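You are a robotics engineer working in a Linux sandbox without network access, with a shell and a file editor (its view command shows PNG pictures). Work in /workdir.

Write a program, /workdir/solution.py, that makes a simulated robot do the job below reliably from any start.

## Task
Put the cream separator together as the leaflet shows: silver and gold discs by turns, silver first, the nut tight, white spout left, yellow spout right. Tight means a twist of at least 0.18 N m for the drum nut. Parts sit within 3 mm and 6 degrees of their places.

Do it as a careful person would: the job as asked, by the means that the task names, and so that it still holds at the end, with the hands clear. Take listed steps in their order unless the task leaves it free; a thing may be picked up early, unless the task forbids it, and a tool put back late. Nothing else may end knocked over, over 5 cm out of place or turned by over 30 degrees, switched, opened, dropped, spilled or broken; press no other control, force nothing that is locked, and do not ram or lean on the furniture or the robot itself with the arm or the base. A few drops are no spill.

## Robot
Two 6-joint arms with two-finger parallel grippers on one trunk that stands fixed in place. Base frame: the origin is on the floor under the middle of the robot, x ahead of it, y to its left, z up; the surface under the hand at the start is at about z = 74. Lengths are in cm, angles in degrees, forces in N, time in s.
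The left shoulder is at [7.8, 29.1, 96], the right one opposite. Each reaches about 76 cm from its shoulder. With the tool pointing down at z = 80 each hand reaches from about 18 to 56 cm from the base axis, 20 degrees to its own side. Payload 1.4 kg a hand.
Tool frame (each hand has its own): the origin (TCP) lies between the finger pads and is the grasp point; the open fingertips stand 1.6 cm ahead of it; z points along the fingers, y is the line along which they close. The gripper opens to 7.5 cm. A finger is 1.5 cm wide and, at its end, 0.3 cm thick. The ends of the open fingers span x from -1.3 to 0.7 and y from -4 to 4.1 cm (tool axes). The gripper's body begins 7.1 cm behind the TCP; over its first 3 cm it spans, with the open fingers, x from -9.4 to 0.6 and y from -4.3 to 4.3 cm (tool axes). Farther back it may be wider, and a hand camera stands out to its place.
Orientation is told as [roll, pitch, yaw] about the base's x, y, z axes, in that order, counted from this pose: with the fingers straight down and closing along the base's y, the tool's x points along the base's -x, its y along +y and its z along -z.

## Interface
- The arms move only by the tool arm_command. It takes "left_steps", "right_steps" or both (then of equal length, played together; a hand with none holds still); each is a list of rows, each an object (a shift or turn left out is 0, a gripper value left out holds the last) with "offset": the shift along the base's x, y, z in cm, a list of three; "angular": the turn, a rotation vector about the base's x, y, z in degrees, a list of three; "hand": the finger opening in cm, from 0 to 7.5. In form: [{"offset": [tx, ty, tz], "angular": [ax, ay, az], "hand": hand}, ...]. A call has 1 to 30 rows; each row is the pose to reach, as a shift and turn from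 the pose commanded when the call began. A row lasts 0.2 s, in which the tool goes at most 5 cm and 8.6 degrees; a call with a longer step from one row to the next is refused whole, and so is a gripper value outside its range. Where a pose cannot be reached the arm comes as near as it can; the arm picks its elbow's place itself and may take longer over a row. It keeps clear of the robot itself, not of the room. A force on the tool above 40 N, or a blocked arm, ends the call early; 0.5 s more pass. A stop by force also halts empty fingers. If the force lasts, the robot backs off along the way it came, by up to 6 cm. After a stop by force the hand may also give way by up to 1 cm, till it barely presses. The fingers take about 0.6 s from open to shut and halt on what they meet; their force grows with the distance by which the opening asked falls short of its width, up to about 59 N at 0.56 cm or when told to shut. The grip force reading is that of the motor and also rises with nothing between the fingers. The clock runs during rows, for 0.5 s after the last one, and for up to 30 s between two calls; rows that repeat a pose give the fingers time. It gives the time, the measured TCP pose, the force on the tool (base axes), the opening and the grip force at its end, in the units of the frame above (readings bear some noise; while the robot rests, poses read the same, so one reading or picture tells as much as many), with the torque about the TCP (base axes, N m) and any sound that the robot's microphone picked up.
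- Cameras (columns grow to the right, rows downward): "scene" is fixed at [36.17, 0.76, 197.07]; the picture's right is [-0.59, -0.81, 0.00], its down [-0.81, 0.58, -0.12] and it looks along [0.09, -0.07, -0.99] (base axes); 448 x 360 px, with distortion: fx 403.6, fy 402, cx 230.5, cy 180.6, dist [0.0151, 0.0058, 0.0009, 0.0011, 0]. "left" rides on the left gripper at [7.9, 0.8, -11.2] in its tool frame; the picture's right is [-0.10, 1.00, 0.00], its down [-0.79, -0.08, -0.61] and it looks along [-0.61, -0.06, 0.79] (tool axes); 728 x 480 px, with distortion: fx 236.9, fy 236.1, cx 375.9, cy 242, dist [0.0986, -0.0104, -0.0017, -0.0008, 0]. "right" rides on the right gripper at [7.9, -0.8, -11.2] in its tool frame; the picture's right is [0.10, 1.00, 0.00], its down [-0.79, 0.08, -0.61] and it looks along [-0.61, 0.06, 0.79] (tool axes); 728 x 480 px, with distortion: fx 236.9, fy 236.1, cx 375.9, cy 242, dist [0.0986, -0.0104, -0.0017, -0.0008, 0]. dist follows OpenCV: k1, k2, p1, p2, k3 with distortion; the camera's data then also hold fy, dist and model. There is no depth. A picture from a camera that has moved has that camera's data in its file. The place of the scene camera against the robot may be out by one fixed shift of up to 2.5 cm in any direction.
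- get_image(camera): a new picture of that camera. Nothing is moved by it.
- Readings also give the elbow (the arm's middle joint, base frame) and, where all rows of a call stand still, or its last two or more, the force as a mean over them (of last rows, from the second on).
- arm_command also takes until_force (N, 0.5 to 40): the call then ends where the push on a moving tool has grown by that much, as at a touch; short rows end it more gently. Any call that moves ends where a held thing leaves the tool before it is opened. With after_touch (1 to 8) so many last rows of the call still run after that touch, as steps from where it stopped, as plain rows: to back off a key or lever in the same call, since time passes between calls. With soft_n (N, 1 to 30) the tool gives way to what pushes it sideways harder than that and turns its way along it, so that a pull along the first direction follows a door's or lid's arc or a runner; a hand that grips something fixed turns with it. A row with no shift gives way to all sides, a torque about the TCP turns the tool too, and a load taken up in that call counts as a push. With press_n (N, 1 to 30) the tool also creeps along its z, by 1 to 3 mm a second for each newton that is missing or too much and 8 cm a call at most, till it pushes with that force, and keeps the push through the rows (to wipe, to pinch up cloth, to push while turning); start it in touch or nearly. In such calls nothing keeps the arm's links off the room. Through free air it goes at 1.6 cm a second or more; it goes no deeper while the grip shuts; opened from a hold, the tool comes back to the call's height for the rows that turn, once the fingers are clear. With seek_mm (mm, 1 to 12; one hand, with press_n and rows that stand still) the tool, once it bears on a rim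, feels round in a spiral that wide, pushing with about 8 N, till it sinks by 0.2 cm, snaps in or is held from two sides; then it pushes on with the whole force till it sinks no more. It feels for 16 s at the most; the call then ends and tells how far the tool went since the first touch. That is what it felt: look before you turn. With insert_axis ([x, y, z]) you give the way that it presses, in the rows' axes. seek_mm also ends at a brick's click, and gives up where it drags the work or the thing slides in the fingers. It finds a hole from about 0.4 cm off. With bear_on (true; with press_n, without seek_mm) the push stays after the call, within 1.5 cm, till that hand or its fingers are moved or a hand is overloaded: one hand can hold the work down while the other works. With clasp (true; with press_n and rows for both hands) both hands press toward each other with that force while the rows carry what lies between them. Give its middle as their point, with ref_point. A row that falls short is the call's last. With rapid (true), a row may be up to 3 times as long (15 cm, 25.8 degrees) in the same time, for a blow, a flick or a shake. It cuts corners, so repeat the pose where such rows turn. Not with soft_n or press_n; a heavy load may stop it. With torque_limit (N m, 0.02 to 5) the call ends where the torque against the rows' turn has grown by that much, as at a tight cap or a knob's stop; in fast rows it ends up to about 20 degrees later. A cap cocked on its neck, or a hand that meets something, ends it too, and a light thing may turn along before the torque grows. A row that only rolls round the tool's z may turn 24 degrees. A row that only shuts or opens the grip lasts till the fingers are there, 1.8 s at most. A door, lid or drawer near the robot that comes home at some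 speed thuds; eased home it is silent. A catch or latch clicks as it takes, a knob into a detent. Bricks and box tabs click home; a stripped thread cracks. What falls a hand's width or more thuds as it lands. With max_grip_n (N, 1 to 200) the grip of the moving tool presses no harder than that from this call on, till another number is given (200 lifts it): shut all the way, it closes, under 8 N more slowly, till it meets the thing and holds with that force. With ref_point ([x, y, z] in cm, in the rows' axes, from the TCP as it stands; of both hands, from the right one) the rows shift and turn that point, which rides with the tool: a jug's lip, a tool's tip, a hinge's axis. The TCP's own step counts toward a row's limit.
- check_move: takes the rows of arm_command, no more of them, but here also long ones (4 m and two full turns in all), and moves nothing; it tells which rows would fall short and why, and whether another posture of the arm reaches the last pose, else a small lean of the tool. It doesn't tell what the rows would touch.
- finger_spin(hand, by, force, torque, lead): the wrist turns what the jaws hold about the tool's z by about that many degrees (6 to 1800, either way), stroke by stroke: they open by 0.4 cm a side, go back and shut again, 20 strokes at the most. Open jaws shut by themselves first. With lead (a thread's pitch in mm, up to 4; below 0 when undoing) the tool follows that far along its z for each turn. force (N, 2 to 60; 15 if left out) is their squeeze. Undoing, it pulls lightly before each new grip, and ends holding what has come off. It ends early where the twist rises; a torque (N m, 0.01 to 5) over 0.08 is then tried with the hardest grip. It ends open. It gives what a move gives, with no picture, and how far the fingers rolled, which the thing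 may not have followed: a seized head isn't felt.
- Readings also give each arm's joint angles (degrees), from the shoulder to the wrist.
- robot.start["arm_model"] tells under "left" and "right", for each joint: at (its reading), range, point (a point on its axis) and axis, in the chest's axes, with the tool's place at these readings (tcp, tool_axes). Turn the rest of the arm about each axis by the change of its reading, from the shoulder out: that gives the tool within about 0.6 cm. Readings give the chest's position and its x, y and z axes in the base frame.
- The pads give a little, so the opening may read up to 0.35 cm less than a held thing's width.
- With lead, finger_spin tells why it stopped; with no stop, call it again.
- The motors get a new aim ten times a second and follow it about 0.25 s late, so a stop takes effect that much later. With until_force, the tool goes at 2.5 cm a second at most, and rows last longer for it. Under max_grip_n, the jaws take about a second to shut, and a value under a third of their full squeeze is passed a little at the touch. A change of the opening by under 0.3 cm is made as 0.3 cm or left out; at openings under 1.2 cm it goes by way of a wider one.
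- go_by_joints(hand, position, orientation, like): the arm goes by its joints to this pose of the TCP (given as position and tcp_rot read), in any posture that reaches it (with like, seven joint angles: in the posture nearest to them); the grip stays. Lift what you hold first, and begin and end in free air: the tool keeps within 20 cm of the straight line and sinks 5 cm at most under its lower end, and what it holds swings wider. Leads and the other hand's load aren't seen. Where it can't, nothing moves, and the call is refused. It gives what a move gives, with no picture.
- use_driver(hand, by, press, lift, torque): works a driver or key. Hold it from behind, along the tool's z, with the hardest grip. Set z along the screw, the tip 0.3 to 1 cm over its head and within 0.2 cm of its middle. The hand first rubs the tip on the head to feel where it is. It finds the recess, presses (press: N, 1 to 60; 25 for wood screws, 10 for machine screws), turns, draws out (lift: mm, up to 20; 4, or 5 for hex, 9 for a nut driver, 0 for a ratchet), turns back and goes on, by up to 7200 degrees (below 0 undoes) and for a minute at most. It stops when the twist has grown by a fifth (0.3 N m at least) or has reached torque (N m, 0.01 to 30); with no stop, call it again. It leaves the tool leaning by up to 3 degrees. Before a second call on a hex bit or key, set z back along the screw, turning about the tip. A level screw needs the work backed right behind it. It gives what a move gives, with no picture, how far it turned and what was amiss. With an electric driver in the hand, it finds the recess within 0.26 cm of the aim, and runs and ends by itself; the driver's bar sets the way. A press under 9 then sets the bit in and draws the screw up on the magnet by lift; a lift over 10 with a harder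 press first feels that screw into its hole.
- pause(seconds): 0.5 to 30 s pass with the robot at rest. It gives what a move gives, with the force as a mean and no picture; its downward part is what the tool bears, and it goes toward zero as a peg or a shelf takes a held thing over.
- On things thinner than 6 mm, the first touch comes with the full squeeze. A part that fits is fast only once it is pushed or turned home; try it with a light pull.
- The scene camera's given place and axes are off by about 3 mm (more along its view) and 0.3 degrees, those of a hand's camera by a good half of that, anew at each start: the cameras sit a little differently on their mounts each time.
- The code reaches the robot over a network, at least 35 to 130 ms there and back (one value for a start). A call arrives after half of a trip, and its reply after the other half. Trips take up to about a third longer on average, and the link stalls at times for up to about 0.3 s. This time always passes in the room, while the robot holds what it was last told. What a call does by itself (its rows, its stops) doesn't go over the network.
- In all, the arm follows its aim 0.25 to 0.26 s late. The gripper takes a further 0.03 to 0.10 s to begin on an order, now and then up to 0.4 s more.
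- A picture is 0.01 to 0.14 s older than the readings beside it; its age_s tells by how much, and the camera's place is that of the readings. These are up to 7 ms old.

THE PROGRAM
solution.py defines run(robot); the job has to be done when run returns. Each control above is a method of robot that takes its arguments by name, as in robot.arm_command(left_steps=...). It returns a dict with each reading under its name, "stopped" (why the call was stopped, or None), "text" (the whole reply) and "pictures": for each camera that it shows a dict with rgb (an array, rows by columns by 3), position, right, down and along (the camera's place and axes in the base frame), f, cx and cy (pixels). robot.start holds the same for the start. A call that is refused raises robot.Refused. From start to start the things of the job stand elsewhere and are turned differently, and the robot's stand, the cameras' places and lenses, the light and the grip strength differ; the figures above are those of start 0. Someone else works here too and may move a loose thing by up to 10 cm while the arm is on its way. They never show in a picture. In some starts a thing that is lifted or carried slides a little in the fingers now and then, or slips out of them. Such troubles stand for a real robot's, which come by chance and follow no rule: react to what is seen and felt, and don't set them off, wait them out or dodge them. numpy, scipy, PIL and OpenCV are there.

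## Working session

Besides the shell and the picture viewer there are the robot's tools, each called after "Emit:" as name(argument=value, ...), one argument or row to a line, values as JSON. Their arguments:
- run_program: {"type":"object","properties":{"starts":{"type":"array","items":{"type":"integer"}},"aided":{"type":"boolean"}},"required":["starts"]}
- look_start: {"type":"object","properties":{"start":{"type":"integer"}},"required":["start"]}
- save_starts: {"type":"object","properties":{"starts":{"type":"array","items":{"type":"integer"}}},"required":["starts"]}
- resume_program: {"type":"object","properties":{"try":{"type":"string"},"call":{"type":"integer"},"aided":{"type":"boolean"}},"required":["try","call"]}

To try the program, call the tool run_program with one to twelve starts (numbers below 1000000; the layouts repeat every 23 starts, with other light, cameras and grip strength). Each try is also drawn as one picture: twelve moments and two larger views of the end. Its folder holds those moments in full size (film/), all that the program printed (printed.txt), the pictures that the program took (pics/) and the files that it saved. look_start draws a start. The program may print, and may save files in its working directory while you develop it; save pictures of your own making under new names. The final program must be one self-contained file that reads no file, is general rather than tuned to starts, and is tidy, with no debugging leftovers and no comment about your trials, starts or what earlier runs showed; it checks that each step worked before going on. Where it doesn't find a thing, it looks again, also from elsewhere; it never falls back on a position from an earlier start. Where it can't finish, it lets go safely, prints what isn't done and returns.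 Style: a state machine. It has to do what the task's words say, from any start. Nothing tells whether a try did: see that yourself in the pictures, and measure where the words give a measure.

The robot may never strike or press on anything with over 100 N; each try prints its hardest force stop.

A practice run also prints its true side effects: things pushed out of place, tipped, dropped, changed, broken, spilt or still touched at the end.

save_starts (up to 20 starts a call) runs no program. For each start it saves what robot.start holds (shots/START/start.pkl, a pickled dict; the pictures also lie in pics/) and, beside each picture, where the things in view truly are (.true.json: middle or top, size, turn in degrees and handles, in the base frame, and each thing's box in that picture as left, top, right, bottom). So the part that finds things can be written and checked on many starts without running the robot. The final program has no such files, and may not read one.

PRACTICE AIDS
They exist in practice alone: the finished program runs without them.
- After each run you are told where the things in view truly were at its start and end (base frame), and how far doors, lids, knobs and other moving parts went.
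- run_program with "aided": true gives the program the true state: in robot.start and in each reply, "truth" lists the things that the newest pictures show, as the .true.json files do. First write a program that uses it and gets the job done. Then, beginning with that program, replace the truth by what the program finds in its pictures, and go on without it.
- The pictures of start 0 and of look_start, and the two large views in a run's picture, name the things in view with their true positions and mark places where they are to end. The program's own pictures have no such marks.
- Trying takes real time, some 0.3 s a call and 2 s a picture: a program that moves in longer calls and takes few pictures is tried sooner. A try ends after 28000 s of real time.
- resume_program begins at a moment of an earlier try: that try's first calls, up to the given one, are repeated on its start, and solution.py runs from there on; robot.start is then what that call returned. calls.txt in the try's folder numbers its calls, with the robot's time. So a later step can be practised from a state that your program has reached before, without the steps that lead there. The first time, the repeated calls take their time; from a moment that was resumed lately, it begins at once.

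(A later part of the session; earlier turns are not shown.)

Emit:
run_program(
  starts=[103,104,106,107,108,109,110,111,112,113,114,115],
)

```text
start 103: the program ran to its end; ended at 1554 s after 932 calls; force stops 0; side effects: none; picture: runs/052_start103/film.png
truly, at the start (base frame, cm): cream separator stand middle [55.8, -5.4, 79.9], turned 79.0 degrees; drum foot middle [40.5, 10.8, 79.6], turned 55.0 degrees; silver cone disc middle [47.9, 35.4, 76.9], turned -84.0 degrees; gold cone disc middle [38.3, 43.1, 76.9], turned -84.0 degrees; silver cone disc middle [66.7, 18.0, 76.9], turned -84.0 degrees; gold cone disc middle [56.6, 36.3, 76.9], turned -84.0 degrees; silver cone disc middle [55.6, 45.0, 76.9], turned -84.0 degrees; gold cone disc middle [48.9, 26.8, 76.9], turned -84.0 degrees; silver cone disc middle [65.7, 27.0, 76.9], turned -84.0 degrees; gold cone disc middle [47.0, 44.1, 76.9], turned -84.0 degrees; silver cone disc middle [57.5, 27.7, 76.9], turned -84.0 degrees; blue neck disc middle [40.1, 28.4, 76.2], turned -149.0 degrees; drum hood middle [50.7, 16.0, 78.4], turned -38.0 degrees; white milk spout middle [46.6, -55.6, 77.6], turned 85.0 degrees; yellow cream spout middle [50.7, -33.5, 77.1], turned -92.0 degrees; float chamber middle [69.0, -28.0, 76.8], turned -144.0 degrees
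truly, at the end (base frame, cm): cream separator stand middle [41.1, -9.0, 79.9], turned -90.0 degrees; drum foot middle [38.1, -9.0, 88.8], turned -5.0 degrees; drum hood middle [38.1, -9.0, 88.6], turned -74.0 degrees; white milk spout middle [38.0, -5.1, 87.8], turned -90.0 degrees; yellow cream spout middle [37.9, -12.8, 92.2], turned -90.0 degrees; float chamber middle [37.9, -9.0, 95.8], turned -117.0 degrees; red float middle [38.0, -9.0, 96.1], turned 23.0 degrees; milk tank middle [38.0, -9.0, 101.3], turned -100.0 degrees; milk stopper middle [37.9, -9.0, 103.5], turned -47.0 degrees; drum nut middle [38.1, -9.0, 92.9], turned 67.0 degrees; spout drying board middle [51.9, -42.2, 75.6], turned -92.0 degrees; disc drying board middle [52.3, 30.0, 76.1], turned -84.0 degrees
stand at [37.95 -8.79 74.07] -0.27 goal [37. -9.] strokes 5
tight 18 strokes, free 0.03, twist 0.45, h 18.20
The cream separator is put together.
calls 932 pics 193 cpu 192

start 104: the program ran to its end; ended at 1549 s after 937 calls; force stops 0; side effects: none; picture: runs/052_start104/film.png
truly, at the start (base frame, cm): cream separator stand middle [53.9, -6.2, 79.9], turned -118.0 degrees; drum foot middle [36.7, 12.4, 79.6], turned -151.0 degrees; silver cone disc middle [45.8, 36.5, 76.9], turned -87.0 degrees; gold cone disc middle [36.6, 44.7, 76.9], turned -87.0 degrees; silver cone disc middle [63.8, 18.3, 76.9], turned -87.0 degrees; gold cone disc middle [54.5, 37.1, 76.9], turned -87.0 degrees; silver cone disc middle [54.0, 45.7, 76.9], turned -87.0 degrees; gold cone disc middle [46.4, 27.8, 76.9], turned -87.0 degrees; silver cone disc middle [63.2, 27.3, 76.9], turned -87.0 degrees; gold cone disc middle [45.3, 45.2, 76.9], turned -87.0 degrees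; silver cone disc middle [55.1, 28.4, 76.9], turned -87.0 degrees; blue neck disc middle [32.7, 24.9, 76.1], turned -171.0 degrees; drum hood middle [52.8, 17.6, 78.4], turned -87.0 degrees; white milk spout middle [39.5, -50.3, 77.6], turned -90.0 degrees; yellow cream spout middle [51.5, -33.5, 77.1], turned -90.0 degrees; float chamber middle [69.8, -28.1, 76.8], turned 174.0 degrees
truly, at the end (base frame, cm): cream separator stand middle [40.0, -9.4, 79.9], turned -89.0 degrees; drum foot middle [37.0, -9.5, 88.8], turned 176.0 degrees; drum hood middle [36.9, -9.4, 88.6], turned -133.0 degrees; white milk spout middle [36.7, -5.6, 87.8], turned -89.0 degrees; yellow cream spout middle [36.8, -13.3, 92.2], turned -89.0 degrees; float chamber middle [36.8, -9.4, 95.8], turned -149.0 degrees; red float middle [36.8, -9.2, 96.1], turned -107.0 degrees; milk tank middle [36.7, -9.5, 101.3], turned 14.0 degrees; milk stopper middle [36.6, -9.5, 103.5], turned -48.0 degrees; drum nut middle [37.0, -9.5, 92.9], turned -71.0 degrees; spout drying board middle [53.0, -42.2, 75.6], turned -90.0 degrees; disc drying board middle [50.0, 31.0, 76.1], turned -87.0 degrees
stand at [36.63 -9.25 74.08] 0.72 goal [37. -9.] strokes 5
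tight 17 strokes, free 0.03, twist 0.43, h 18.20
pick: the bowl doesn't show in the hand
The cream separator is put together.
calls 937 pics 194 cpu 206

start 106: the program ran to its end; ended at 1754 s after 980 calls; force stops 0; side effects: none; picture: runs/052_start106/film.png
truly, at the start (base frame, cm): cream separator stand middle [53.9, 0.1, 79.9], turned -63.0 degrees; drum foot middle [27.7, 17.3, 79.6], turned 143.0 degrees; silver cone disc middle [40.7, 38.8, 76.9], turned -90.0 degrees; gold cone disc middle [32.0, 47.5, 76.9], turned -90.0 degrees; silver cone disc middle [57.5, 19.5, 76.9], turned -90.0 degrees; gold cone disc middle [49.4, 38.8, 76.9], turned -90.0 degrees; silver cone disc middle [49.4, 47.5, 76.9], turned -90.0 degrees; gold cone disc middle [40.7, 30.1, 76.9], turned -90.0 degrees; silver cone disc middle [57.5, 28.5, 76.9], turned -90.0 degrees; gold cone disc middle [40.7, 47.5, 76.9], turned -90.0 degrees; silver cone disc middle [49.4, 30.1, 76.9], turned -90.0 degrees; blue neck disc middle [27.6, 30.7, 76.2], turned -18.0 degrees; drum hood middle [47.9, 18.5, 78.4], turned -157.0 degrees; white milk spout middle [34.9, -44.0, 77.6], turned -90.0 degrees; yellow cream spout middle [50.5, -27.1, 77.1], turned -87.0 degrees; float chamber middle [66.8, -28.0, 76.8], turned 167.0 degrees
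truly, at the end (base frame, cm): cream separator stand middle [37.6, -5.8, 79.9], turned -91.0 degrees; drum foot middle [34.6, -5.8, 88.8], turned 174.0 degrees; drum hood middle [34.6, -5.8, 88.6], turned 165.0 degrees; white milk spout middle [34.6, -2.0, 87.8], turned -91.0 degrees; yellow cream spout middle [34.3, -9.7, 92.2], turned -91.0 degrees; float chamber middle [34.3, -5.8, 95.8], turned -153.0 degrees; milk tank middle [34.3, -5.8, 101.3], turned -123.0 degrees; milk stopper middle [34.2, -5.8, 103.5], turned -172.0 degrees; drum nut middle [34.6, -5.8, 92.9], turned 59.0 degrees; disc drying board middle [44.5, 33.0, 76.1], turned -90.0 degrees; spout drying board middle [48.4, -35.9, 75.6], turned -90.0 degrees
stand at [34.51 -5.35 74.13] -1.57 goal [34.  -5.5] strokes 5
carry: the left arm was stopped on its way: stopped in row 6 (left hand): the held thing left the tool; the commanded pose is now the measured one
refound foot [30.93 13.87 75.01] [ 0.   -0.2   0.98] from [32.77 10.9  85.39]
tight 18 strokes, free 0.05, twist 0.40, h 18.20
carry: the right arm was stopped on its way: stopped in row 10 (right hand): the held thing left the tool; the commanded pose is now the measured one
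refound plug [ 40.   -22.72  75.4 ] [-0.96 -0.26  0.09] from [ 41.22 -20.89  97.23]
The cream separator is put together.
calls 980 pics 210 cpu 271

start 107: the program ran to its end; ended at 1550 s after 936 calls; force stops 0; side effects: none; picture: runs/052_start107/film.png
truly, at the start (base frame, cm): cream separator stand middle [56.2, -8.7, 79.9], turned 97.0 degrees; drum foot middle [35.0, 10.4, 79.6], turned -7.0 degrees; silver cone disc middle [45.0, 34.0, 76.9], turned -85.0 degrees; gold cone disc middle [35.6, 42.0, 76.9], turned -85.0 degrees; silver cone disc middle [63.2, 16.1, 76.9], turned -85.0 degrees; gold cone disc middle [53.6, 34.7, 76.9], turned -85.0 degrees; silver cone disc middle [52.9, 43.4, 76.9], turned -85.0 degrees; gold cone disc middle [45.6, 25.3, 76.9], turned -85.0 degrees; silver cone disc middle [62.5, 25.1, 76.9], turned -85.0 degrees; gold cone disc middle [44.3, 42.7, 76.9], turned -85.0 degrees; silver cone disc middle [54.3, 26.0, 76.9], turned -85.0 degrees; blue neck disc middle [31.0, 25.0, 76.0], turned -19.0 degrees; drum hood middle [47.0, 12.4, 78.4], turned -133.0 degrees; white milk spout middle [38.5, -49.2, 77.6], turned -90.0 degrees; yellow cream spout middle [53.7, -25.8, 77.1], turned 1.0 degrees; float chamber middle [73.4, -29.7, 76.6], turned 155.0 degrees
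truly, at the end (base frame, cm): cream separator stand middle [40.2, -9.6, 79.9], turned -93.0 degrees; white milk spout middle [37.3, -5.5, 87.8], turned -92.0 degrees; yellow cream spout middle [37.1, -13.3, 92.2], turned -92.0 degrees; float chamber middle [37.3, -9.5, 95.8], turned -168.0 degrees; red float middle [37.3, -9.4, 96.1], turned 11.0 degrees; milk tank middle [37.3, -9.4, 101.3], turned -50.0 degrees; milk stopper middle [37.3, -9.4, 103.5], turned -44.0 degrees; spout drying board middle [52.0, -41.0, 75.6], turned -90.0 degrees; disc drying board middle [49.2, 28.5, 76.1], turned -85.0 degrees
stand at [36.71 -9.57 74.09] -2.50 goal [37. -9.] strokes 4
tight 17 strokes, free 0.05, twist 0.43, h 18.20
The cream separator is put together.
calls 936 pics 191 cpu 203

start 108: the program ran to its end; ended at 1560 s after 895 calls; force stops 0; side effects: none; picture: runs/052_start108/film.png
truly, at the start (base frame, cm): cream separator stand middle [56.6, -3.1, 79.9], turned -88.0 degrees; drum foot middle [34.4, 16.0, 79.6], turned 17.0 degrees; silver cone disc middle [46.3, 37.1, 76.9], turned -102.0 degrees; gold cone disc middle [39.5, 47.4, 76.9], turned -102.0 degrees; silver cone disc middle [58.8, 14.8, 76.9], turned -102.0 degrees; gold cone disc middle [54.8, 35.3, 76.9], turned -102.0 degrees; silver cone disc middle [56.5, 43.9, 76.9], turned -102.0 degrees; gold cone disc middle [44.5, 28.6, 76.9], turned -102.0 degrees; silver cone disc middle [60.6, 23.6, 76.9], turned -102.0 degrees; gold cone disc middle [48.0, 45.6, 76.9], turned -102.0 degrees; silver cone disc middle [53.0, 26.8, 76.9], turned -102.0 degrees; blue neck disc middle [30.7, 30.8, 76.1], turned -2.0 degrees; drum hood middle [49.7, 17.4, 78.4],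 turned 123.0 degrees; white milk spout middle [30.1, -50.2, 77.6], turned 92.0 degrees; yellow cream spout middle [46.1, -27.6, 77.1], turned -93.0 degrees; float chamber middle [61.1, -28.5, 76.8], turned -173.0 degrees
truly, at the end (base frame, cm): cream separator stand middle [37.1, -5.3, 79.9], turned -88.0 degrees; drum foot middle [34.1, -5.4, 88.8], turned -3.0 degrees; drum hood middle [34.1, -5.5, 88.6], turned 79.0 degrees; white milk spout middle [34.0, -1.6, 87.8], turned -88.0 degrees; yellow cream spout middle [34.2, -9.4, 92.2], turned -88.0 degrees; float chamber middle [34.0, -5.6, 95.8], turned -132.0 degrees; red float middle [34.0, -5.5, 96.1], turned -39.0 degrees; milk tank middle [33.9, -5.6, 101.3], turned -133.0 degrees; milk stopper middle [33.9, -5.7, 103.5], turned -52.0 degrees; drum nut middle [34.1, -5.4, 92.9], turned -29.0 degrees; spout drying board middle [47.1, -36.4, 75.6], turned -93.0 degrees; disc drying board middle [48.8, 30.7, 76.1], turned -102.0 degrees
stand at [33.97 -5.15 74.35] 1.58 goal [34.  -4.5] strokes 5
tight 18 strokes, free 0.05, twist 0.42, h 18.20
The cream separator is put together.
calls 895 pics 185 cpu 209

start 109: the program did not end by itself; ended at 85 s after 51 calls; force stops 0; side effects: none; picture: runs/052_start109/film.png
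truly, at the start (base frame, cm): cream separator stand middle [52.2, -4.5, 79.9], turned -5.0 degrees; drum foot middle [34.3, 15.6, 79.6], turned 52.0 degrees; silver cone disc middle [37.8, 38.6, 76.9], turned -90.0 degrees; gold cone disc middle [29.1, 47.3, 76.9], turned -90.0 degrees; silver cone disc middle [54.6, 19.2, 76.9], turned -90.0 degrees; gold cone disc middle [46.5, 38.5, 76.9], turned -90.0 degrees; silver cone disc middle [46.5, 47.2, 76.9], turned -90.0 degrees; gold cone disc middle [37.8, 29.9, 76.9], turned -90.0 degrees; silver cone disc middle [54.6, 28.2, 76.9], turned -90.0 degrees; gold cone disc middle [37.8, 47.3, 76.9], turned -90.0 degrees; silver cone disc middle [46.5, 29.8, 76.9], turned -90.0 degrees; blue neck disc middle [29.5, 31.9, 76.2], turned 165.0 degrees; drum hood middle [44.5, 21.8, 78.4], turned 97.0 degrees; white milk spout middle [32.4, -48.3, 77.6], turned -91.0 degrees; yellow cream spout middle [44.6, -31.6, 77.1], turned -91.0 degrees; float chamber middle [65.7, -29.0, 76.8], turned 15.0 degrees
truly, at the end (base frame, cm): cream separator stand middle [52.2, -4.5, 79.9], turned -5.0 degrees; drum foot middle [34.3, 15.6, 79.6], turned 52.0 degrees; silver cone disc middle [37.8, 38.6, 76.9], turned -90.0 degrees; gold cone disc middle [29.1, 47.3, 76.9], turned -90.0 degrees; silver cone disc middle [54.6, 19.2, 76.9], turned -90.0 degrees; gold cone disc middle [46.5, 38.5, 76.9], turned -90.0 degrees; silver cone disc middle [46.5, 47.2, 76.9], turned -90.0 degrees; gold cone disc middle [37.8, 29.9, 76.9], turned -90.0 degrees; silver cone disc middle [54.6, 28.2, 76.9], turned -90.0 degrees; gold cone disc middle [37.8, 47.3, 76.9], turned -90.0 degrees; silver cone disc middle [46.5, 29.8, 76.9], turned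 -90.0 degrees; blue neck disc middle [29.5, 31.9, 76.2], turned 165.0 degrees; drum hood middle [44.5, 21.8, 78.4], turned 97.0 degrees; white milk spout middle [32.4, -48.3, 77.6], turned -91.0 degrees; yellow cream spout middle [44.6, -31.6, 77.1], turned -91.0 degrees; float chamber middle [65.7, -29.0, 76.8], turned 15.0 degrees

start 110: the program ran to its end; ended at 1505 s after 917 calls; force stops 0; side effects: none; picture: runs/052_start110/film.png
truly, at the start (base frame, cm): cream separator stand middle [53.0, -3.7, 79.9], turned -11.0 degrees; drum foot middle [31.3, 20.1, 79.6], turned -23.0 degrees; silver cone disc middle [48.8, 39.9, 76.9], turned -106.0 degrees; gold cone disc middle [42.7, 50.6, 76.9], turned -106.0 degrees; silver cone disc middle [59.8, 16.8, 76.9], turned -106.0 degrees; gold cone disc middle [57.2, 37.5, 76.9], turned -106.0 degrees; silver cone disc middle [59.5, 45.9, 76.9], turned -106.0 degrees; gold cone disc middle [46.4, 31.5, 76.9], turned -106.0 degrees; silver cone disc middle [62.2, 25.4, 76.9], turned -106.0 degrees; gold cone disc middle [51.1, 48.2, 76.9], turned -106.0 degrees; silver cone disc middle [54.8, 29.1, 76.9], turned -106.0 degrees; blue neck disc middle [36.7, 28.6, 76.2], turned -21.0 degrees; drum hood middle [52.3, 20.7, 78.4], turned 81.0 degrees; white milk spout middle [33.5, -44.2, 77.6], turned -90.0 degrees; yellow cream spout middle [45.5, -27.4, 77.1], turned -90.0 degrees; float chamber middle [62.7, -26.2, 76.8], turned -92.0 degrees
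truly, at the end (base frame, cm): cream separator stand middle [37.3, -6.8, 79.9], turned -91.0 degrees; drum foot middle [34.3, -6.8, 88.8], turned -96.0 degrees; drum hood middle [34.3, -6.7, 88.6], turned 34.0 degrees; white milk spout middle [34.4, -2.9, 87.8], turned -91.0 degrees; yellow cream spout middle [34.3, -10.5, 92.2], turned -91.0 degrees; float chamber middle [34.2, -6.7, 95.8], turned -55.0 degrees; red float middle [34.2, -6.6, 96.1], turned -126.0 degrees; milk tank middle [34.2, -6.6, 101.3], turned -178.0 degrees; milk stopper middle [34.2, -6.7, 103.5], turned -61.0 degrees; drum nut middle [34.3, -6.8, 92.9], turned -135.0 degrees; spout drying board middle [47.0, -36.0, 75.6], turned -90.0 degrees; disc drying board middle [50.9, 33.3, 76.1], turned -106.0 degrees
stand at [34.15 -6.57 74.12] -0.87 goal [34. -6.] strokes 5
tight 17 strokes, free 0.04, twist 0.39, h 18.20
The cream separator is put together.
calls 917 pics 187 cpu 203

start 111: the program ran to its end; ended at 1621 s after 963 calls; force stops 0; side effects: none; picture: runs/052_start111/film.png
truly, at the start (base frame, cm): cream separator stand middle [55.4, 0.6, 79.9], turned -80.0 degrees; drum foot middle [31.3, 17.6, 79.6], turned -99.0 degrees; silver cone disc middle [41.1, 36.9, 76.9], turned -90.0 degrees; gold cone disc middle [32.5, 45.6, 76.9], turned -90.0 degrees; silver cone disc middle [57.9, 17.6, 76.9], turned -90.0 degrees; gold cone disc middle [49.8, 36.9, 76.9], turned -90.0 degrees; silver cone disc middle [49.9, 45.6, 76.9], turned -90.0 degrees; gold cone disc middle [41.1, 28.2, 76.9], turned -90.0 degrees; silver cone disc middle [57.9, 26.6, 76.9], turned -90.0 degrees; gold cone disc middle [41.2, 45.6, 76.9], turned -90.0 degrees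; silver cone disc middle [49.8, 28.2, 76.9], turned -90.0 degrees; blue neck disc middle [28.3, 27.9, 76.2], turned 120.0 degrees; drum hood middle [49.1, 16.0, 78.4], turned 83.0 degrees; white milk spout middle [33.5, -44.2, 77.6], turned -90.0 degrees; yellow cream spout middle [50.8, -20.6, 77.1], turned 91.0 degrees; float chamber middle [66.1, -28.4, 76.8], turned 21.0 degrees
truly, at the end (base frame, cm): cream separator stand middle [36.9, -5.7, 79.9], turned -88.0 degrees; drum foot middle [33.9, -5.8, 88.8], turned -93.0 degrees; drum hood middle [33.9, -5.8, 88.6], turned 40.0 degrees; white milk spout middle [33.8, -2.1, 87.8], turned -89.0 degrees; yellow cream spout middle [33.9, -9.7, 92.2], turned -89.0 degrees; float chamber middle [33.9, -5.8, 95.8], turned 62.0 degrees; red float middle [33.8, -5.8, 96.1], turned 82.0 degrees; milk tank middle [33.8, -5.8, 101.3], turned -121.0 degrees; milk stopper middle [33.8, -5.8, 103.5], turned -39.0 degrees; drum nut middle [33.9, -5.8, 92.9], turned -156.0 degrees; spout drying board middle [47.0, -36.0, 75.6], turned -90.0 degrees; disc drying board middle [44.9, 31.1, 76.1], turned -90.0 degrees
stand at [33.61 -6.03 74.24] 1.05 goal [34. -6.] strokes 6
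tight 17 strokes, free 0.04, twist 0.44, h 18.20
The cream separator is put together.
calls 963 pics 198 cpu 223

start 112: the program ran to its end; ended at 1372 s after 829 calls; force stops 0; side effects: none; picture: runs/052_start112/film.png
truly, at the start (base frame, cm): cream separator stand middle [53.3, -12.1, 79.9], turned -62.0 degrees; drum foot middle [37.8, 11.1, 79.6], turned 95.0 degrees; silver cone disc middle [43.5, 28.2, 76.9], turned -97.0 degrees; gold cone disc middle [35.9, 37.9, 76.9], turned -97.0 degrees; silver cone disc middle [57.9, 7.0, 76.9], turned -97.0 degrees; gold cone disc middle [52.2, 27.2, 76.9], turned -97.0 degrees; silver cone disc middle [53.2, 35.8, 76.9], turned -97.0 degrees; gold cone disc middle [42.5, 19.5, 76.9], turned -97.0 degrees; silver cone disc middle [59.0, 16.0, 76.9], turned -97.0 degrees; gold cone disc middle [44.5, 36.8, 76.9], turned -97.0 degrees; silver cone disc middle [51.1, 18.5, 76.9], turned -97.0 degrees; blue neck disc middle [28.5, 17.1, 76.2], turned -103.0 degrees; drum hood middle [48.3, 5.5, 78.4], turned 92.0 degrees; white milk spout middle [33.5, -54.2, 77.6], turned -90.0 degrees; yellow cream spout middle [45.5, -37.3, 77.1], turned -90.0 degrees; float chamber middle [61.1, -34.4, 76.8], turned -144.0 degrees
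truly, at the end (base frame, cm): cream separator stand middle [38.0, -8.3, 79.9], turned -90.0 degrees; drum foot middle [35.0, -8.3, 88.8], turned 85.0 degrees; drum hood middle [34.9, -8.4, 88.6], turned 66.0 degrees; white milk spout middle [34.9, -4.6, 87.8], turned -90.0 degrees; yellow cream spout middle [34.9, -12.3, 92.2], turned -89.0 degrees; float chamber middle [34.8, -8.5, 95.8], turned -103.0 degrees; red float middle [34.7, -8.4, 96.1], turned 89.0 degrees; milk tank middle [34.7, -8.5, 101.3], turned -56.0 degrees; milk stopper middle [34.7, -8.5, 103.5], turned -31.0 degrees; drum nut middle [35.0, -8.3, 92.9], turned -56.0 degrees; spout drying board middle [47.0, -46.0, 75.6], turned -90.0 degrees; disc drying board middle [46.6, 22.0, 76.1], turned -97.0 degrees
stand at [34.63 -8.2  74.27] 0.08 goal [34. -8.] strokes 4
tight 18 strokes, free 0.04, twist 0.44, h 18.20
The cream separator is put together.
calls 829 pics 177 cpu 175

start 113: the program ran to its end; ended at 1597 s after 933 calls; force stops 0; side effects: none; picture: runs/052_start113/film.png
truly, at the start (base frame, cm): cream separator stand middle [58.5, -8.5, 79.9], turned -84.0 degrees; drum foot middle [34.2, 19.2, 79.6], turned 72.0 degrees; silver cone disc middle [48.3, 37.2, 76.9], turned -98.0 degrees; gold cone disc middle [40.8, 47.0, 76.9], turned -98.0 degrees; silver cone disc middle [62.3, 15.8, 76.9], turned -98.0 degrees; gold cone disc middle [56.9, 36.0, 76.9], turned -98.0 degrees; silver cone disc middle [58.1, 44.6, 76.9], turned -98.0 degrees; gold cone disc middle [47.1, 28.5, 76.9], turned -98.0 degrees; silver cone disc middle [63.5, 24.7, 76.9], turned -98.0 degrees; gold cone disc middle [49.5, 45.8, 76.9], turned -98.0 degrees; silver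 cone disc middle [55.7, 27.4, 76.9], turned -98.0 degrees; blue neck disc middle [38.5, 29.7, 76.2], turned -98.0 degrees; drum hood middle [52.0, 12.3, 78.4], turned -52.0 degrees; white milk spout middle [38.1, -49.7, 77.6], turned -93.0 degrees; yellow cream spout middle [50.9, -33.5, 77.1], turned -93.0 degrees; float chamber middle [68.4, -28.8, 76.8], turned 151.0 degrees
truly, at the end (base frame, cm): cream separator stand middle [40.5, -8.5, 79.9], turned -87.0 degrees; drum foot middle [37.5, -8.6, 88.8], turned -2.0 degrees; drum hood middle [37.5, -8.6, 88.6], turned -85.0 degrees; white milk spout middle [37.5, -4.7, 87.8], turned -87.0 degrees; yellow cream spout middle [37.8, -12.4, 92.2], turned -87.0 degrees; float chamber middle [37.6, -8.5, 95.8], turned -176.0 degrees; red float middle [37.5, -8.4, 96.1], turned 153.0 degrees; milk tank middle [37.6, -8.5, 101.3], turned -78.0 degrees; milk stopper middle [37.6, -8.5, 103.5], turned -50.0 degrees; drum nut middle [37.5, -8.6, 92.9], turned -43.0 degrees; spout drying board middle [52.0, -42.2, 75.6], turned -93.0 degrees; disc drying board middle [51.3, 30.9, 76.1], turned -98.0 degrees
stand at [37.51 -8.4  74.18] 2.51 goal [37. -9.] strokes 6
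tight 19 strokes, free 0.04, twist 0.46, h 18.20
MISSED bowl 0
The cream separator is put together.
calls 933 pics 197 cpu 203

start 114: the program ran to its end; ended at 1689 s after 1004 calls; force stops 0; side effects: none; picture: runs/052_start114/film.png
truly, at the start (base frame, cm): cream separator stand middle [55.0, -5.8, 79.9], turned -69.0 degrees; drum foot middle [42.7, 13.0, 79.6], turned 111.0 degrees; silver cone disc middle [48.3, 34.0, 76.9], turned -96.0 degrees; gold cone disc middle [40.5, 43.5, 76.9], turned -96.0 degrees; silver cone disc middle [63.1, 13.2, 76.9], turned -96.0 degrees; gold cone disc middle [57.0, 33.2, 76.9], turned -96.0 degrees; silver cone disc middle [57.8, 41.8, 76.9], turned -96.0 degrees; gold cone disc middle [47.5, 25.4, 76.9], turned -96.0 degrees; silver cone disc middle [64.0, 22.1, 76.9], turned -96.0 degrees; gold cone disc middle [49.2, 42.7, 76.9], turned -96.0 degrees; silver cone disc middle [56.1, 24.5, 76.9], turned -96.0 degrees; blue neck disc middle [35.9, 25.6, 76.2], turned -100.0 degrees; drum hood middle [52.2, 14.2, 78.4], turned -96.0 degrees; white milk spout middle [38.5, -49.2, 77.6], turned -90.0 degrees; yellow cream spout middle [50.5, -32.4, 77.1], turned -90.0 degrees; float chamber middle [64.3, -32.3, 76.8], turned 98.0 degrees
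truly, at the end (base frame, cm): cream separator stand middle [41.4, -9.0, 79.9], turned -88.0 degrees; drum foot middle [38.4, -9.1, 88.8], turned 87.0 degrees; drum hood middle [38.5, -9.1, 88.6], turned -128.0 degrees; white milk spout middle [38.3, -5.3, 87.8], turned -88.0 degrees; yellow cream spout middle [38.6, -13.0, 92.2], turned -88.0 degrees; float chamber middle [38.4, -9.1, 95.8], turned 138.0 degrees; milk tank middle [38.4, -9.2, 101.3], turned -68.0 degrees; milk stopper middle [38.4, -9.2, 103.5], turned -48.0 degrees; drum nut middle [38.4, -9.1, 92.9], turned 172.0 degrees; spout drying board middle [52.0, -41.0, 75.6], turned -90.0 degrees; disc drying board middle [51.5, 27.9, 76.1], turned -96.0 degrees
stand at [38.38 -8.75 74.19] 2.38 goal [37. -9.] strokes 4
carry: the silver can't be set down as it is held
carry: the left arm was stopped on its way: stopped in row 17 (left hand): the held thing left the tool; the commanded pose is now the measured one
refound gold [55.31 20.11 74.75] [ 0.03 -0.01  1.  ] from [54.61 17.21 92.79]
pick: the gold isn't where it was
refound gold [55.3  20.2  74.97] [ 0.03 -0.01  1.  ] from [55.26 20.05 74.7 ]
tight 18 strokes, free 0.05, twist 0.48, h 18.20
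The cream separator is put together.
calls 1004 pics 220 cpu 227

start 115: the program ran to its end; ended at 1461 s after 870 calls; force stops 0; side effects: none; picture: runs/052_start115/film.png
truly, at the start (base frame, cm): cream separator stand middle [55.5, -7.3, 79.9], turned -55.0 degrees; drum foot middle [42.2, 14.5, 79.6], turned -104.0 degrees; silver cone disc middle [45.4, 33.7, 76.9], turned -89.0 degrees; gold cone disc middle [36.5, 42.2, 76.9], turned -89.0 degrees; silver cone disc middle [62.6, 14.8, 76.9], turned -89.0 degrees; gold cone disc middle [54.1, 33.9, 76.9], turned -89.0 degrees; silver cone disc middle [53.9, 42.6, 76.9], turned -89.0 degrees; gold cone disc middle [45.6, 25.0, 76.9], turned -89.0 degrees; silver cone disc middle [62.4, 23.8, 76.9], turned -89.0 degrees; gold cone disc middle [45.2, 42.4, 76.9], turned -89.0 degrees; silver cone disc middle [54.3, 25.2, 76.9], turned -89.0 degrees; blue neck disc middle [31.0, 21.7, 76.0], turned -44.0 degrees; drum hood middle [53.1, 13.4, 78.4], turned 119.0 degrees; white milk spout middle [39.6, -48.8, 77.6], turned -90.0 degrees; yellow cream spout middle [51.7, -32.0, 77.1], turned -90.0 degrees; float chamber middle [70.2, -30.7, 76.8], turned -22.0 degrees
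truly, at the end (base frame, cm): cream separator stand middle [40.7, -9.8, 79.9], turned -88.0 degrees; drum foot middle [37.7, -9.9, 88.8], turned 177.0 degrees; drum hood middle [37.8, -9.9, 88.6], turned 86.0 degrees; white milk spout middle [37.7, -6.0, 87.8], turned -88.0 degrees; yellow cream spout middle [37.9, -13.7, 92.2], turned -88.0 degrees; float chamber middle [37.7, -9.9, 95.8], turned 10.0 degrees; milk tank middle [37.7, -9.9, 101.3], turned -2.0 degrees; milk stopper middle [37.6, -9.9, 103.5], turned -54.0 degrees; drum nut middle [37.7, -9.9, 92.9], turned 177.0 degrees; spout drying board middle [53.2, -40.7, 75.6], turned -90.0 degrees; disc drying board middle [49.3, 28.0, 76.1], turned -89.0 degrees
stand at [37.68 -9.41 74.01] 1.72 goal [37.5 -9. ] strokes 4
tight 18 strokes, free 0.04, twist 0.43, h 18.20
The cream separator is put together.
calls 870 pics 185 cpu 203
```

```bash
cd /workdir; ls runs/052_start109; cat runs/052_start109/printed.txt; cat runs/052_start109/log.txt; tail -3 runs/052_start109/calls.txt; free -m; dmesg 2>/dev/null | tail -5; ls runs/052_start104 | grep -v ck_
```

```text
calls.txt
film
film.png
log.txt
pics
printed.txt
solution.py
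49 82.2 s get_image
50 85.3 s arm_command
51 85.4 s get_image
               total        used        free      shared  buff/cache   available
Mem:            3984         292        3740          13         151        3692
Swap:              0           0           0
calls.txt
data.pkl
film
film.png
log.txt
pics
printed.txt
solution.py
```

```bash
cd /workdir; for s in 104 106 112 108 111 115; do echo "== $s"; grep -E "(lowered|placed) (white|yellow|chamber|float|bowl|plug)" runs/052_start$s/log.txt | cut -c1-100; done; cat tmp/b3.py
```

```text
== 104
754 lowered white [-0.02 -0.12 -0.01] proud 0.01 lean 0.1 [-1.   0.   1.3]
756 lowered white [-0.1  -0.04  0.05] proud 0.08 lean 0.3 [-1.6 -1.1 -1.7]
760 placed white [-0.1  -0.02 -0.09] lean 0.7 off 0.3 m 0.69 w 431
762 placed white [-0.06  0.01 -0.19] lean 1.0 off 0.3 m 0.68 w 287
787 lowered yellow [0.02 0.04 0.08] proud 0.11 lean 0.2 [ 0.   0.3 -0.1]
791 placed yellow [-0.01  0.   -0.08] lean 0.7 off 0.1 m 0.64 w 414
793 placed yellow [ 0.08 -0.04 -0.24] lean 1.2 off 0.0 m 0.72 w 291
814 lowered chamber [-0.07 -0.04  0.04] proud 0.09 lean 0.5 [-0.6 -0.9 -0.2]
818 placed chamber [-0.11 -0.09  0.01] lean 1.0 off 0.0 m 0.73 w 339
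842 lowered float [-0.    0.06  0.26] proud 0.28 lean 0.4 [0.3 0.6 0.3]
846 placed float [-0.08  0.03  0.15] lean 0.4 off 0.0 m 0.68 w 100
900 lowered bowl [-0.12  0.15  0.32] proud 0.44 lean 1.3 [ 1.4 -0.7  0.7]
902 lowered bowl [-0.06 -0.15  0.34] proud 0.39 lean 0.5 [-1.5 -1.3 -4. ]
904 lowered bowl [-0.    0.09  0.23] proud 0.25 lean 0.2 [ 0.  -1.2 -0.9]
908 placed bowl [-0.15 -0.12  0.02] lean 0.6 off 0.0 m 0.76 w 416
934 placed plug [ 0.03  0.   -0.04] lean 0.6 off 0.0 m 0.69 w 83
936 placed plug [ 0.01 -0.12  0.  ] lean 0.7 off 0.0 m 0.68 w 91
== 106
768 lowered white [-0.02 -0.07 -0.16] proud -0.10 lean 0.6 [-0.6  0.3 -0.1]
772 placed white [-0.04 -0.09 -0.1 ] lean 0.5 off 0.6 m 0.66 w 364
774 placed white [-0.04 -0.08 -0.16] lean 0.8 off 0.3 m 0.71 w 288
799 lowered yellow [-0.14 -0.06  0.18] proud 0.20 lean 0.2 [-0.2  0.6 -0.1]
801 lowered yellow [-0.    0.02  0.07] proud 0.09 lean 0.2 [-1.9 -1.5 -2. ]
805 placed yellow [ 0.05  0.04 -0.13] lean 0.6 off 0.3 m 0.69 w 407
807 placed yellow [ 0.12 -0.01 -0.23] lean 0.8 off 0.1 m 0.74 w 288
828 lowered chamber [ 0.02 -0.05 -0.12] proud 0.01 lean 1.4 [ 0.6  0.4 -0.2]
832 placed chamber [-0.02 -0.03 -0.11] lean 1.2 off 0.0 m 0.74 w 363
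857 lowered float [-0.08 -0.08  0.04] proud 0.05 lean 0.2 [-0.1  0.   0.5]
861 placed float [-0.04 -0.02  0.05] lean 0.5 off 0.0 m 0.80 w 68
883 lowered bowl [-0.01  0.03  0.12] proud 0.14 lean 0.1 [ 0.  -0.1 -0.6]
887 placed bowl [-0.06 -0.03  0.04] lean 0.7 off 0.0 m 0.75 w 414
977 placed plug [ 0.03 -0.   -0.02] lean 1.6 off 0.0 m 0.76 w 67
979 placed plug [0.03 0.02 0.02] lean 0.6 off 0.0 m 0.69 w 91
== 112
684 lowered white [ 0.02 -0.05  0.12] proud 0.15 lean 0.3 [ 0.7  0.1 -0.3]
688 placed white [ 0.   -0.05 -0.1 ] lean 0.5 off 0.1 m 0.72 w 409
690 placed white [-0.03 -0.02 -0.08] lean 0.4 off 0.4 m 0.79 w 290
717 lowered yellow [-0.04 -0.06  0.1 ] proud 0.11 lean 0.1 [ 0.3  0.3 -0.7]
721 placed yellow [ 0.05 -0.04 -0.09] lean 0.6 off 0.7 m 0.72 w 398
723 placed yellow [ 0.07 -0.07 -0.15] lean 0.9 off 0.4 m 0.78 w 296
746 lowered chamber [-0.02 -0.07  0.1 ] proud 0.14 lean 0.3 [ 0.   0.1 -0.3]
750 placed chamber [ 0.01 -0.05 -0.11] lean 0.7 off 0.0 m 0.72 w 384
773 lowered float [-0.11 -0.04  0.07] proud 0.09 lean 0.5 [1.1 0.8 2.4]
777 placed float [-0.08 -0.03  0.14] lean 0.3 off 0.0 m 0.79 w 87
798 lowered bowl [-0.08 -0.04  0.17] proud 0.22 lean 0.5 [ 1.1  1.3 -0.7]
802 placed bowl [-0.07 -0.07  0.05] lean 0.7 off 0.0 m 0.82 w 402
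826 placed plug [0.02 0.   0.01] lean 0.4 off 0.0 m 0.74 w 78
828 placed plug [ 0.03 -0.06  0.05] lean 0.4 off 0.0 m 0.76 w 91
== 108
750 lowered white [0.05 0.08 0.13] proud 0.18 lean 0.6 [ 0.5 -0.5 -0.1]
754 placed white [ 0.04  0.01 -0.05] lean 0.5 off 1.0 m 0.69 w 346
756 placed white [ 0.02  0.   -0.04] lean 0.4 off -0.0 m 0.75 w 291
781 lowered yellow [-0.   -0.02  0.04] proud 0.05 lean 0.1 [-0.2  1.4  0.8]
785 placed yellow [ 0.02 -0.01  0.03] lean 0.2 off 0.2 m 0.65 w 402
787 placed yellow [ 0.07 -0.01 -0.08] lean 0.4 off -0.1 m 0.74 w 298
809 lowered chamber [-0.04 -0.07  0.15] proud 0.18 lean 0.3 [ 0.8 -0.9 -0.2]
813 placed chamber [ 0.07 -0.05 -0.1 ] lean 0.9 off 0.0 m 0.69 w 385
837 lowered float [ 0.03 -0.01  0.07] proud 0.08 lean 0.3 [0.1 0.9 2. ]
841 placed float [ 0.01 -0.02  0.11] lean 0.3 off 0.0 m 0.75 w 75
862 lowered bowl [-0.01 -0.06  0.07] proud 0.09 lean 0.1 [ 0.6  2.1 -1.2]
866 placed bowl [-0.02 -0.04  0.  ] lean 0.5 off 0.0 m 0.78 w 436
892 placed plug [ 0.03 -0.02  0.06] lean 0.7 off 0.0 m 0.70 w 81
894 placed plug [ 0.02 -0.07  0.06] lean 0.6 off 0.0 m 0.71 w 90
== 111
779 lowered white [ 0.04 -0.08  0.1 ] proud 0.10 lean 0.0 [-0.2 -0.1 -1.3]
783 placed white [-0.02 -0.1  -0.05] lean 0.6 off 0.1 m 0.64 w 399
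785 placed white [ 0.02 -0.1  -0.11] lean 0.6 off 0.3 m 0.64 w 292
813 lowered yellow [ 0.02 -0.05  0.11] proud 0.11 lean 0.1 [-0.1 -0.8 -0.2]
817 placed yellow [-0.02  0.03 -0.08] lean 0.3 off -0.0 m 0.56 w 386
819 placed yellow [ 0.08 -0.07 -0.24] lean 1.0 off -0.3 m 0.69 w 249
840 lowered chamber [-0.05 -0.07  0.17] proud 0.19 lean 0.2 [0.  0.7 0.1]
844 placed chamber [ 0.07 -0.01 -0.1 ] lean 0.3 off 0.0 m 0.69 w 330
869 lowered float [-0.05 -0.12  0.02] proud 0.03 lean 0.2 [ 1.2 -0.3  1.2]
871 lowered float [0.17 0.05 0.27] proud 0.29 lean 0.5 [-1.5 -1.3 -0.9]
873 lowered float [-0.02 -0.09  0.05] proud 0.05 lean 0.1 [ 1.   0.5 -0.1]
877 placed float [-0.02 -0.05  0.03] lean 0.8 off 0.0 m 0.69 w 51
931 lowered bowl [-0.06  0.06  0.18] proud 0.28 lean 1.0 [ 1.4  0.4 -1.4]
935 placed bowl [-0.03  0.08  0.13] lean 0.5 off 0.0 m 0.70 w 400
960 placed plug [ 0.01  0.08 -0.08] lean 1.1 off 0.0 m 0.68 w 76
962 placed plug [ 0.07  0.   -0.04] lean 0.3 off 0.0 m 0.65 w 89
== 115
719 lowered white [0.05 0.06 0.18] proud 0.20 lean 0.1 [-0.5  0.1 -0.3]
723 placed white [ 0.07  0.08 -0.02] lean 0.4 off 0.1 m 0.62 w 403
725 placed white [ 0.08  0.09 -0.1 ] lean 0.8 off 0.2 m 0.63 w 286
752 lowered yellow [ 0.04 -0.    0.18] proud 0.20 lean 0.2 [ 0.2 -0.8  0. ]
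756 placed yellow [0.17 0.   0.09] lean 0.1 off -0.2 m 0.62 w 404
758 placed yellow [ 0.12  0.   -0.09] lean 1.1 off -0.5 m 0.66 w 296
779 lowered chamber [ 0.09 -0.01 -0.02] proud 0.02 lean 0.4 [-0.3 -0.6 -1.4]
783 placed chamber [ 0.09  0.06 -0.07] lean 0.6 off 0.0 m 0.69 w 314
809 lowered float [-0.04 -0.06  0.07] proud 0.11 lean 0.9 [0.5 0.1 5. ]
813 placed float [-0.06 -0.05  0.15] lean 0.8 off 0.0 m 0.74 w 86
835 lowered bowl [-0.03 -0.16  0.4 ] proud 0.44 lean 0.4 [ 0.5  1.6 -0.8]
837 lowered bowl [-0.05 -0.17  0.24] proud 0.27 lean 0.3 [-1.5  0.1 -0.8]
839 lowered bowl [-0.04 -0.08  0.14] proud 0.15 lean 0.2 [-0.9 -1.2 -3.3]
843 placed bowl [ 0.11  0.06 -0.08] lean 0.7 off 0.0 m 0.66 w 432
867 placed plug [ 0.01 -0.    0.1 ] lean 0.6 off 0.0 m 0.57 w 81
869 placed plug [ 0.04 -0.03  0.05] lean 0.3 off 0.0 m 0.62 w 90
exec(open('/workdir/dev/lib.py').read())
# offsets of the upper parts' axes from the stand's axis, and turns, whenever they change
for f in sorted(sum([glob.glob('runs/%s*/data.pkl'%r) for r in sys.argv[1:]],[])):
    d=pickle.load(open(f,'rb'));print(f);last=None;T={}
    for p in d['pics']:
        T|={NAMES[t['name']]:t for t in tthings(p['truth'])}
        if p.get('n',0)<14: continue
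        ax=tbase(T['stand'])[1].p[:2];o=[]
        for k in('white','yellow','chamber','float','bowl','plug'):
            if k in T:
                P=tbase(T[k])[1];e=P.p[:2]-ax
                if np.hypot(*e)<3: o.append('%s(%.1f %.1f z%.1f%s)'%(k[:2],*e,P.p[2]-74,' %d'%(T[k]['yaw']-T['stand']['yaw']) if k in('white','yellow') else ''))
        s=' '.join(o)
        if s!=last: print(p['call'],p['state'][:6],p['held'] and p['held'][0],s)
        last=s
```

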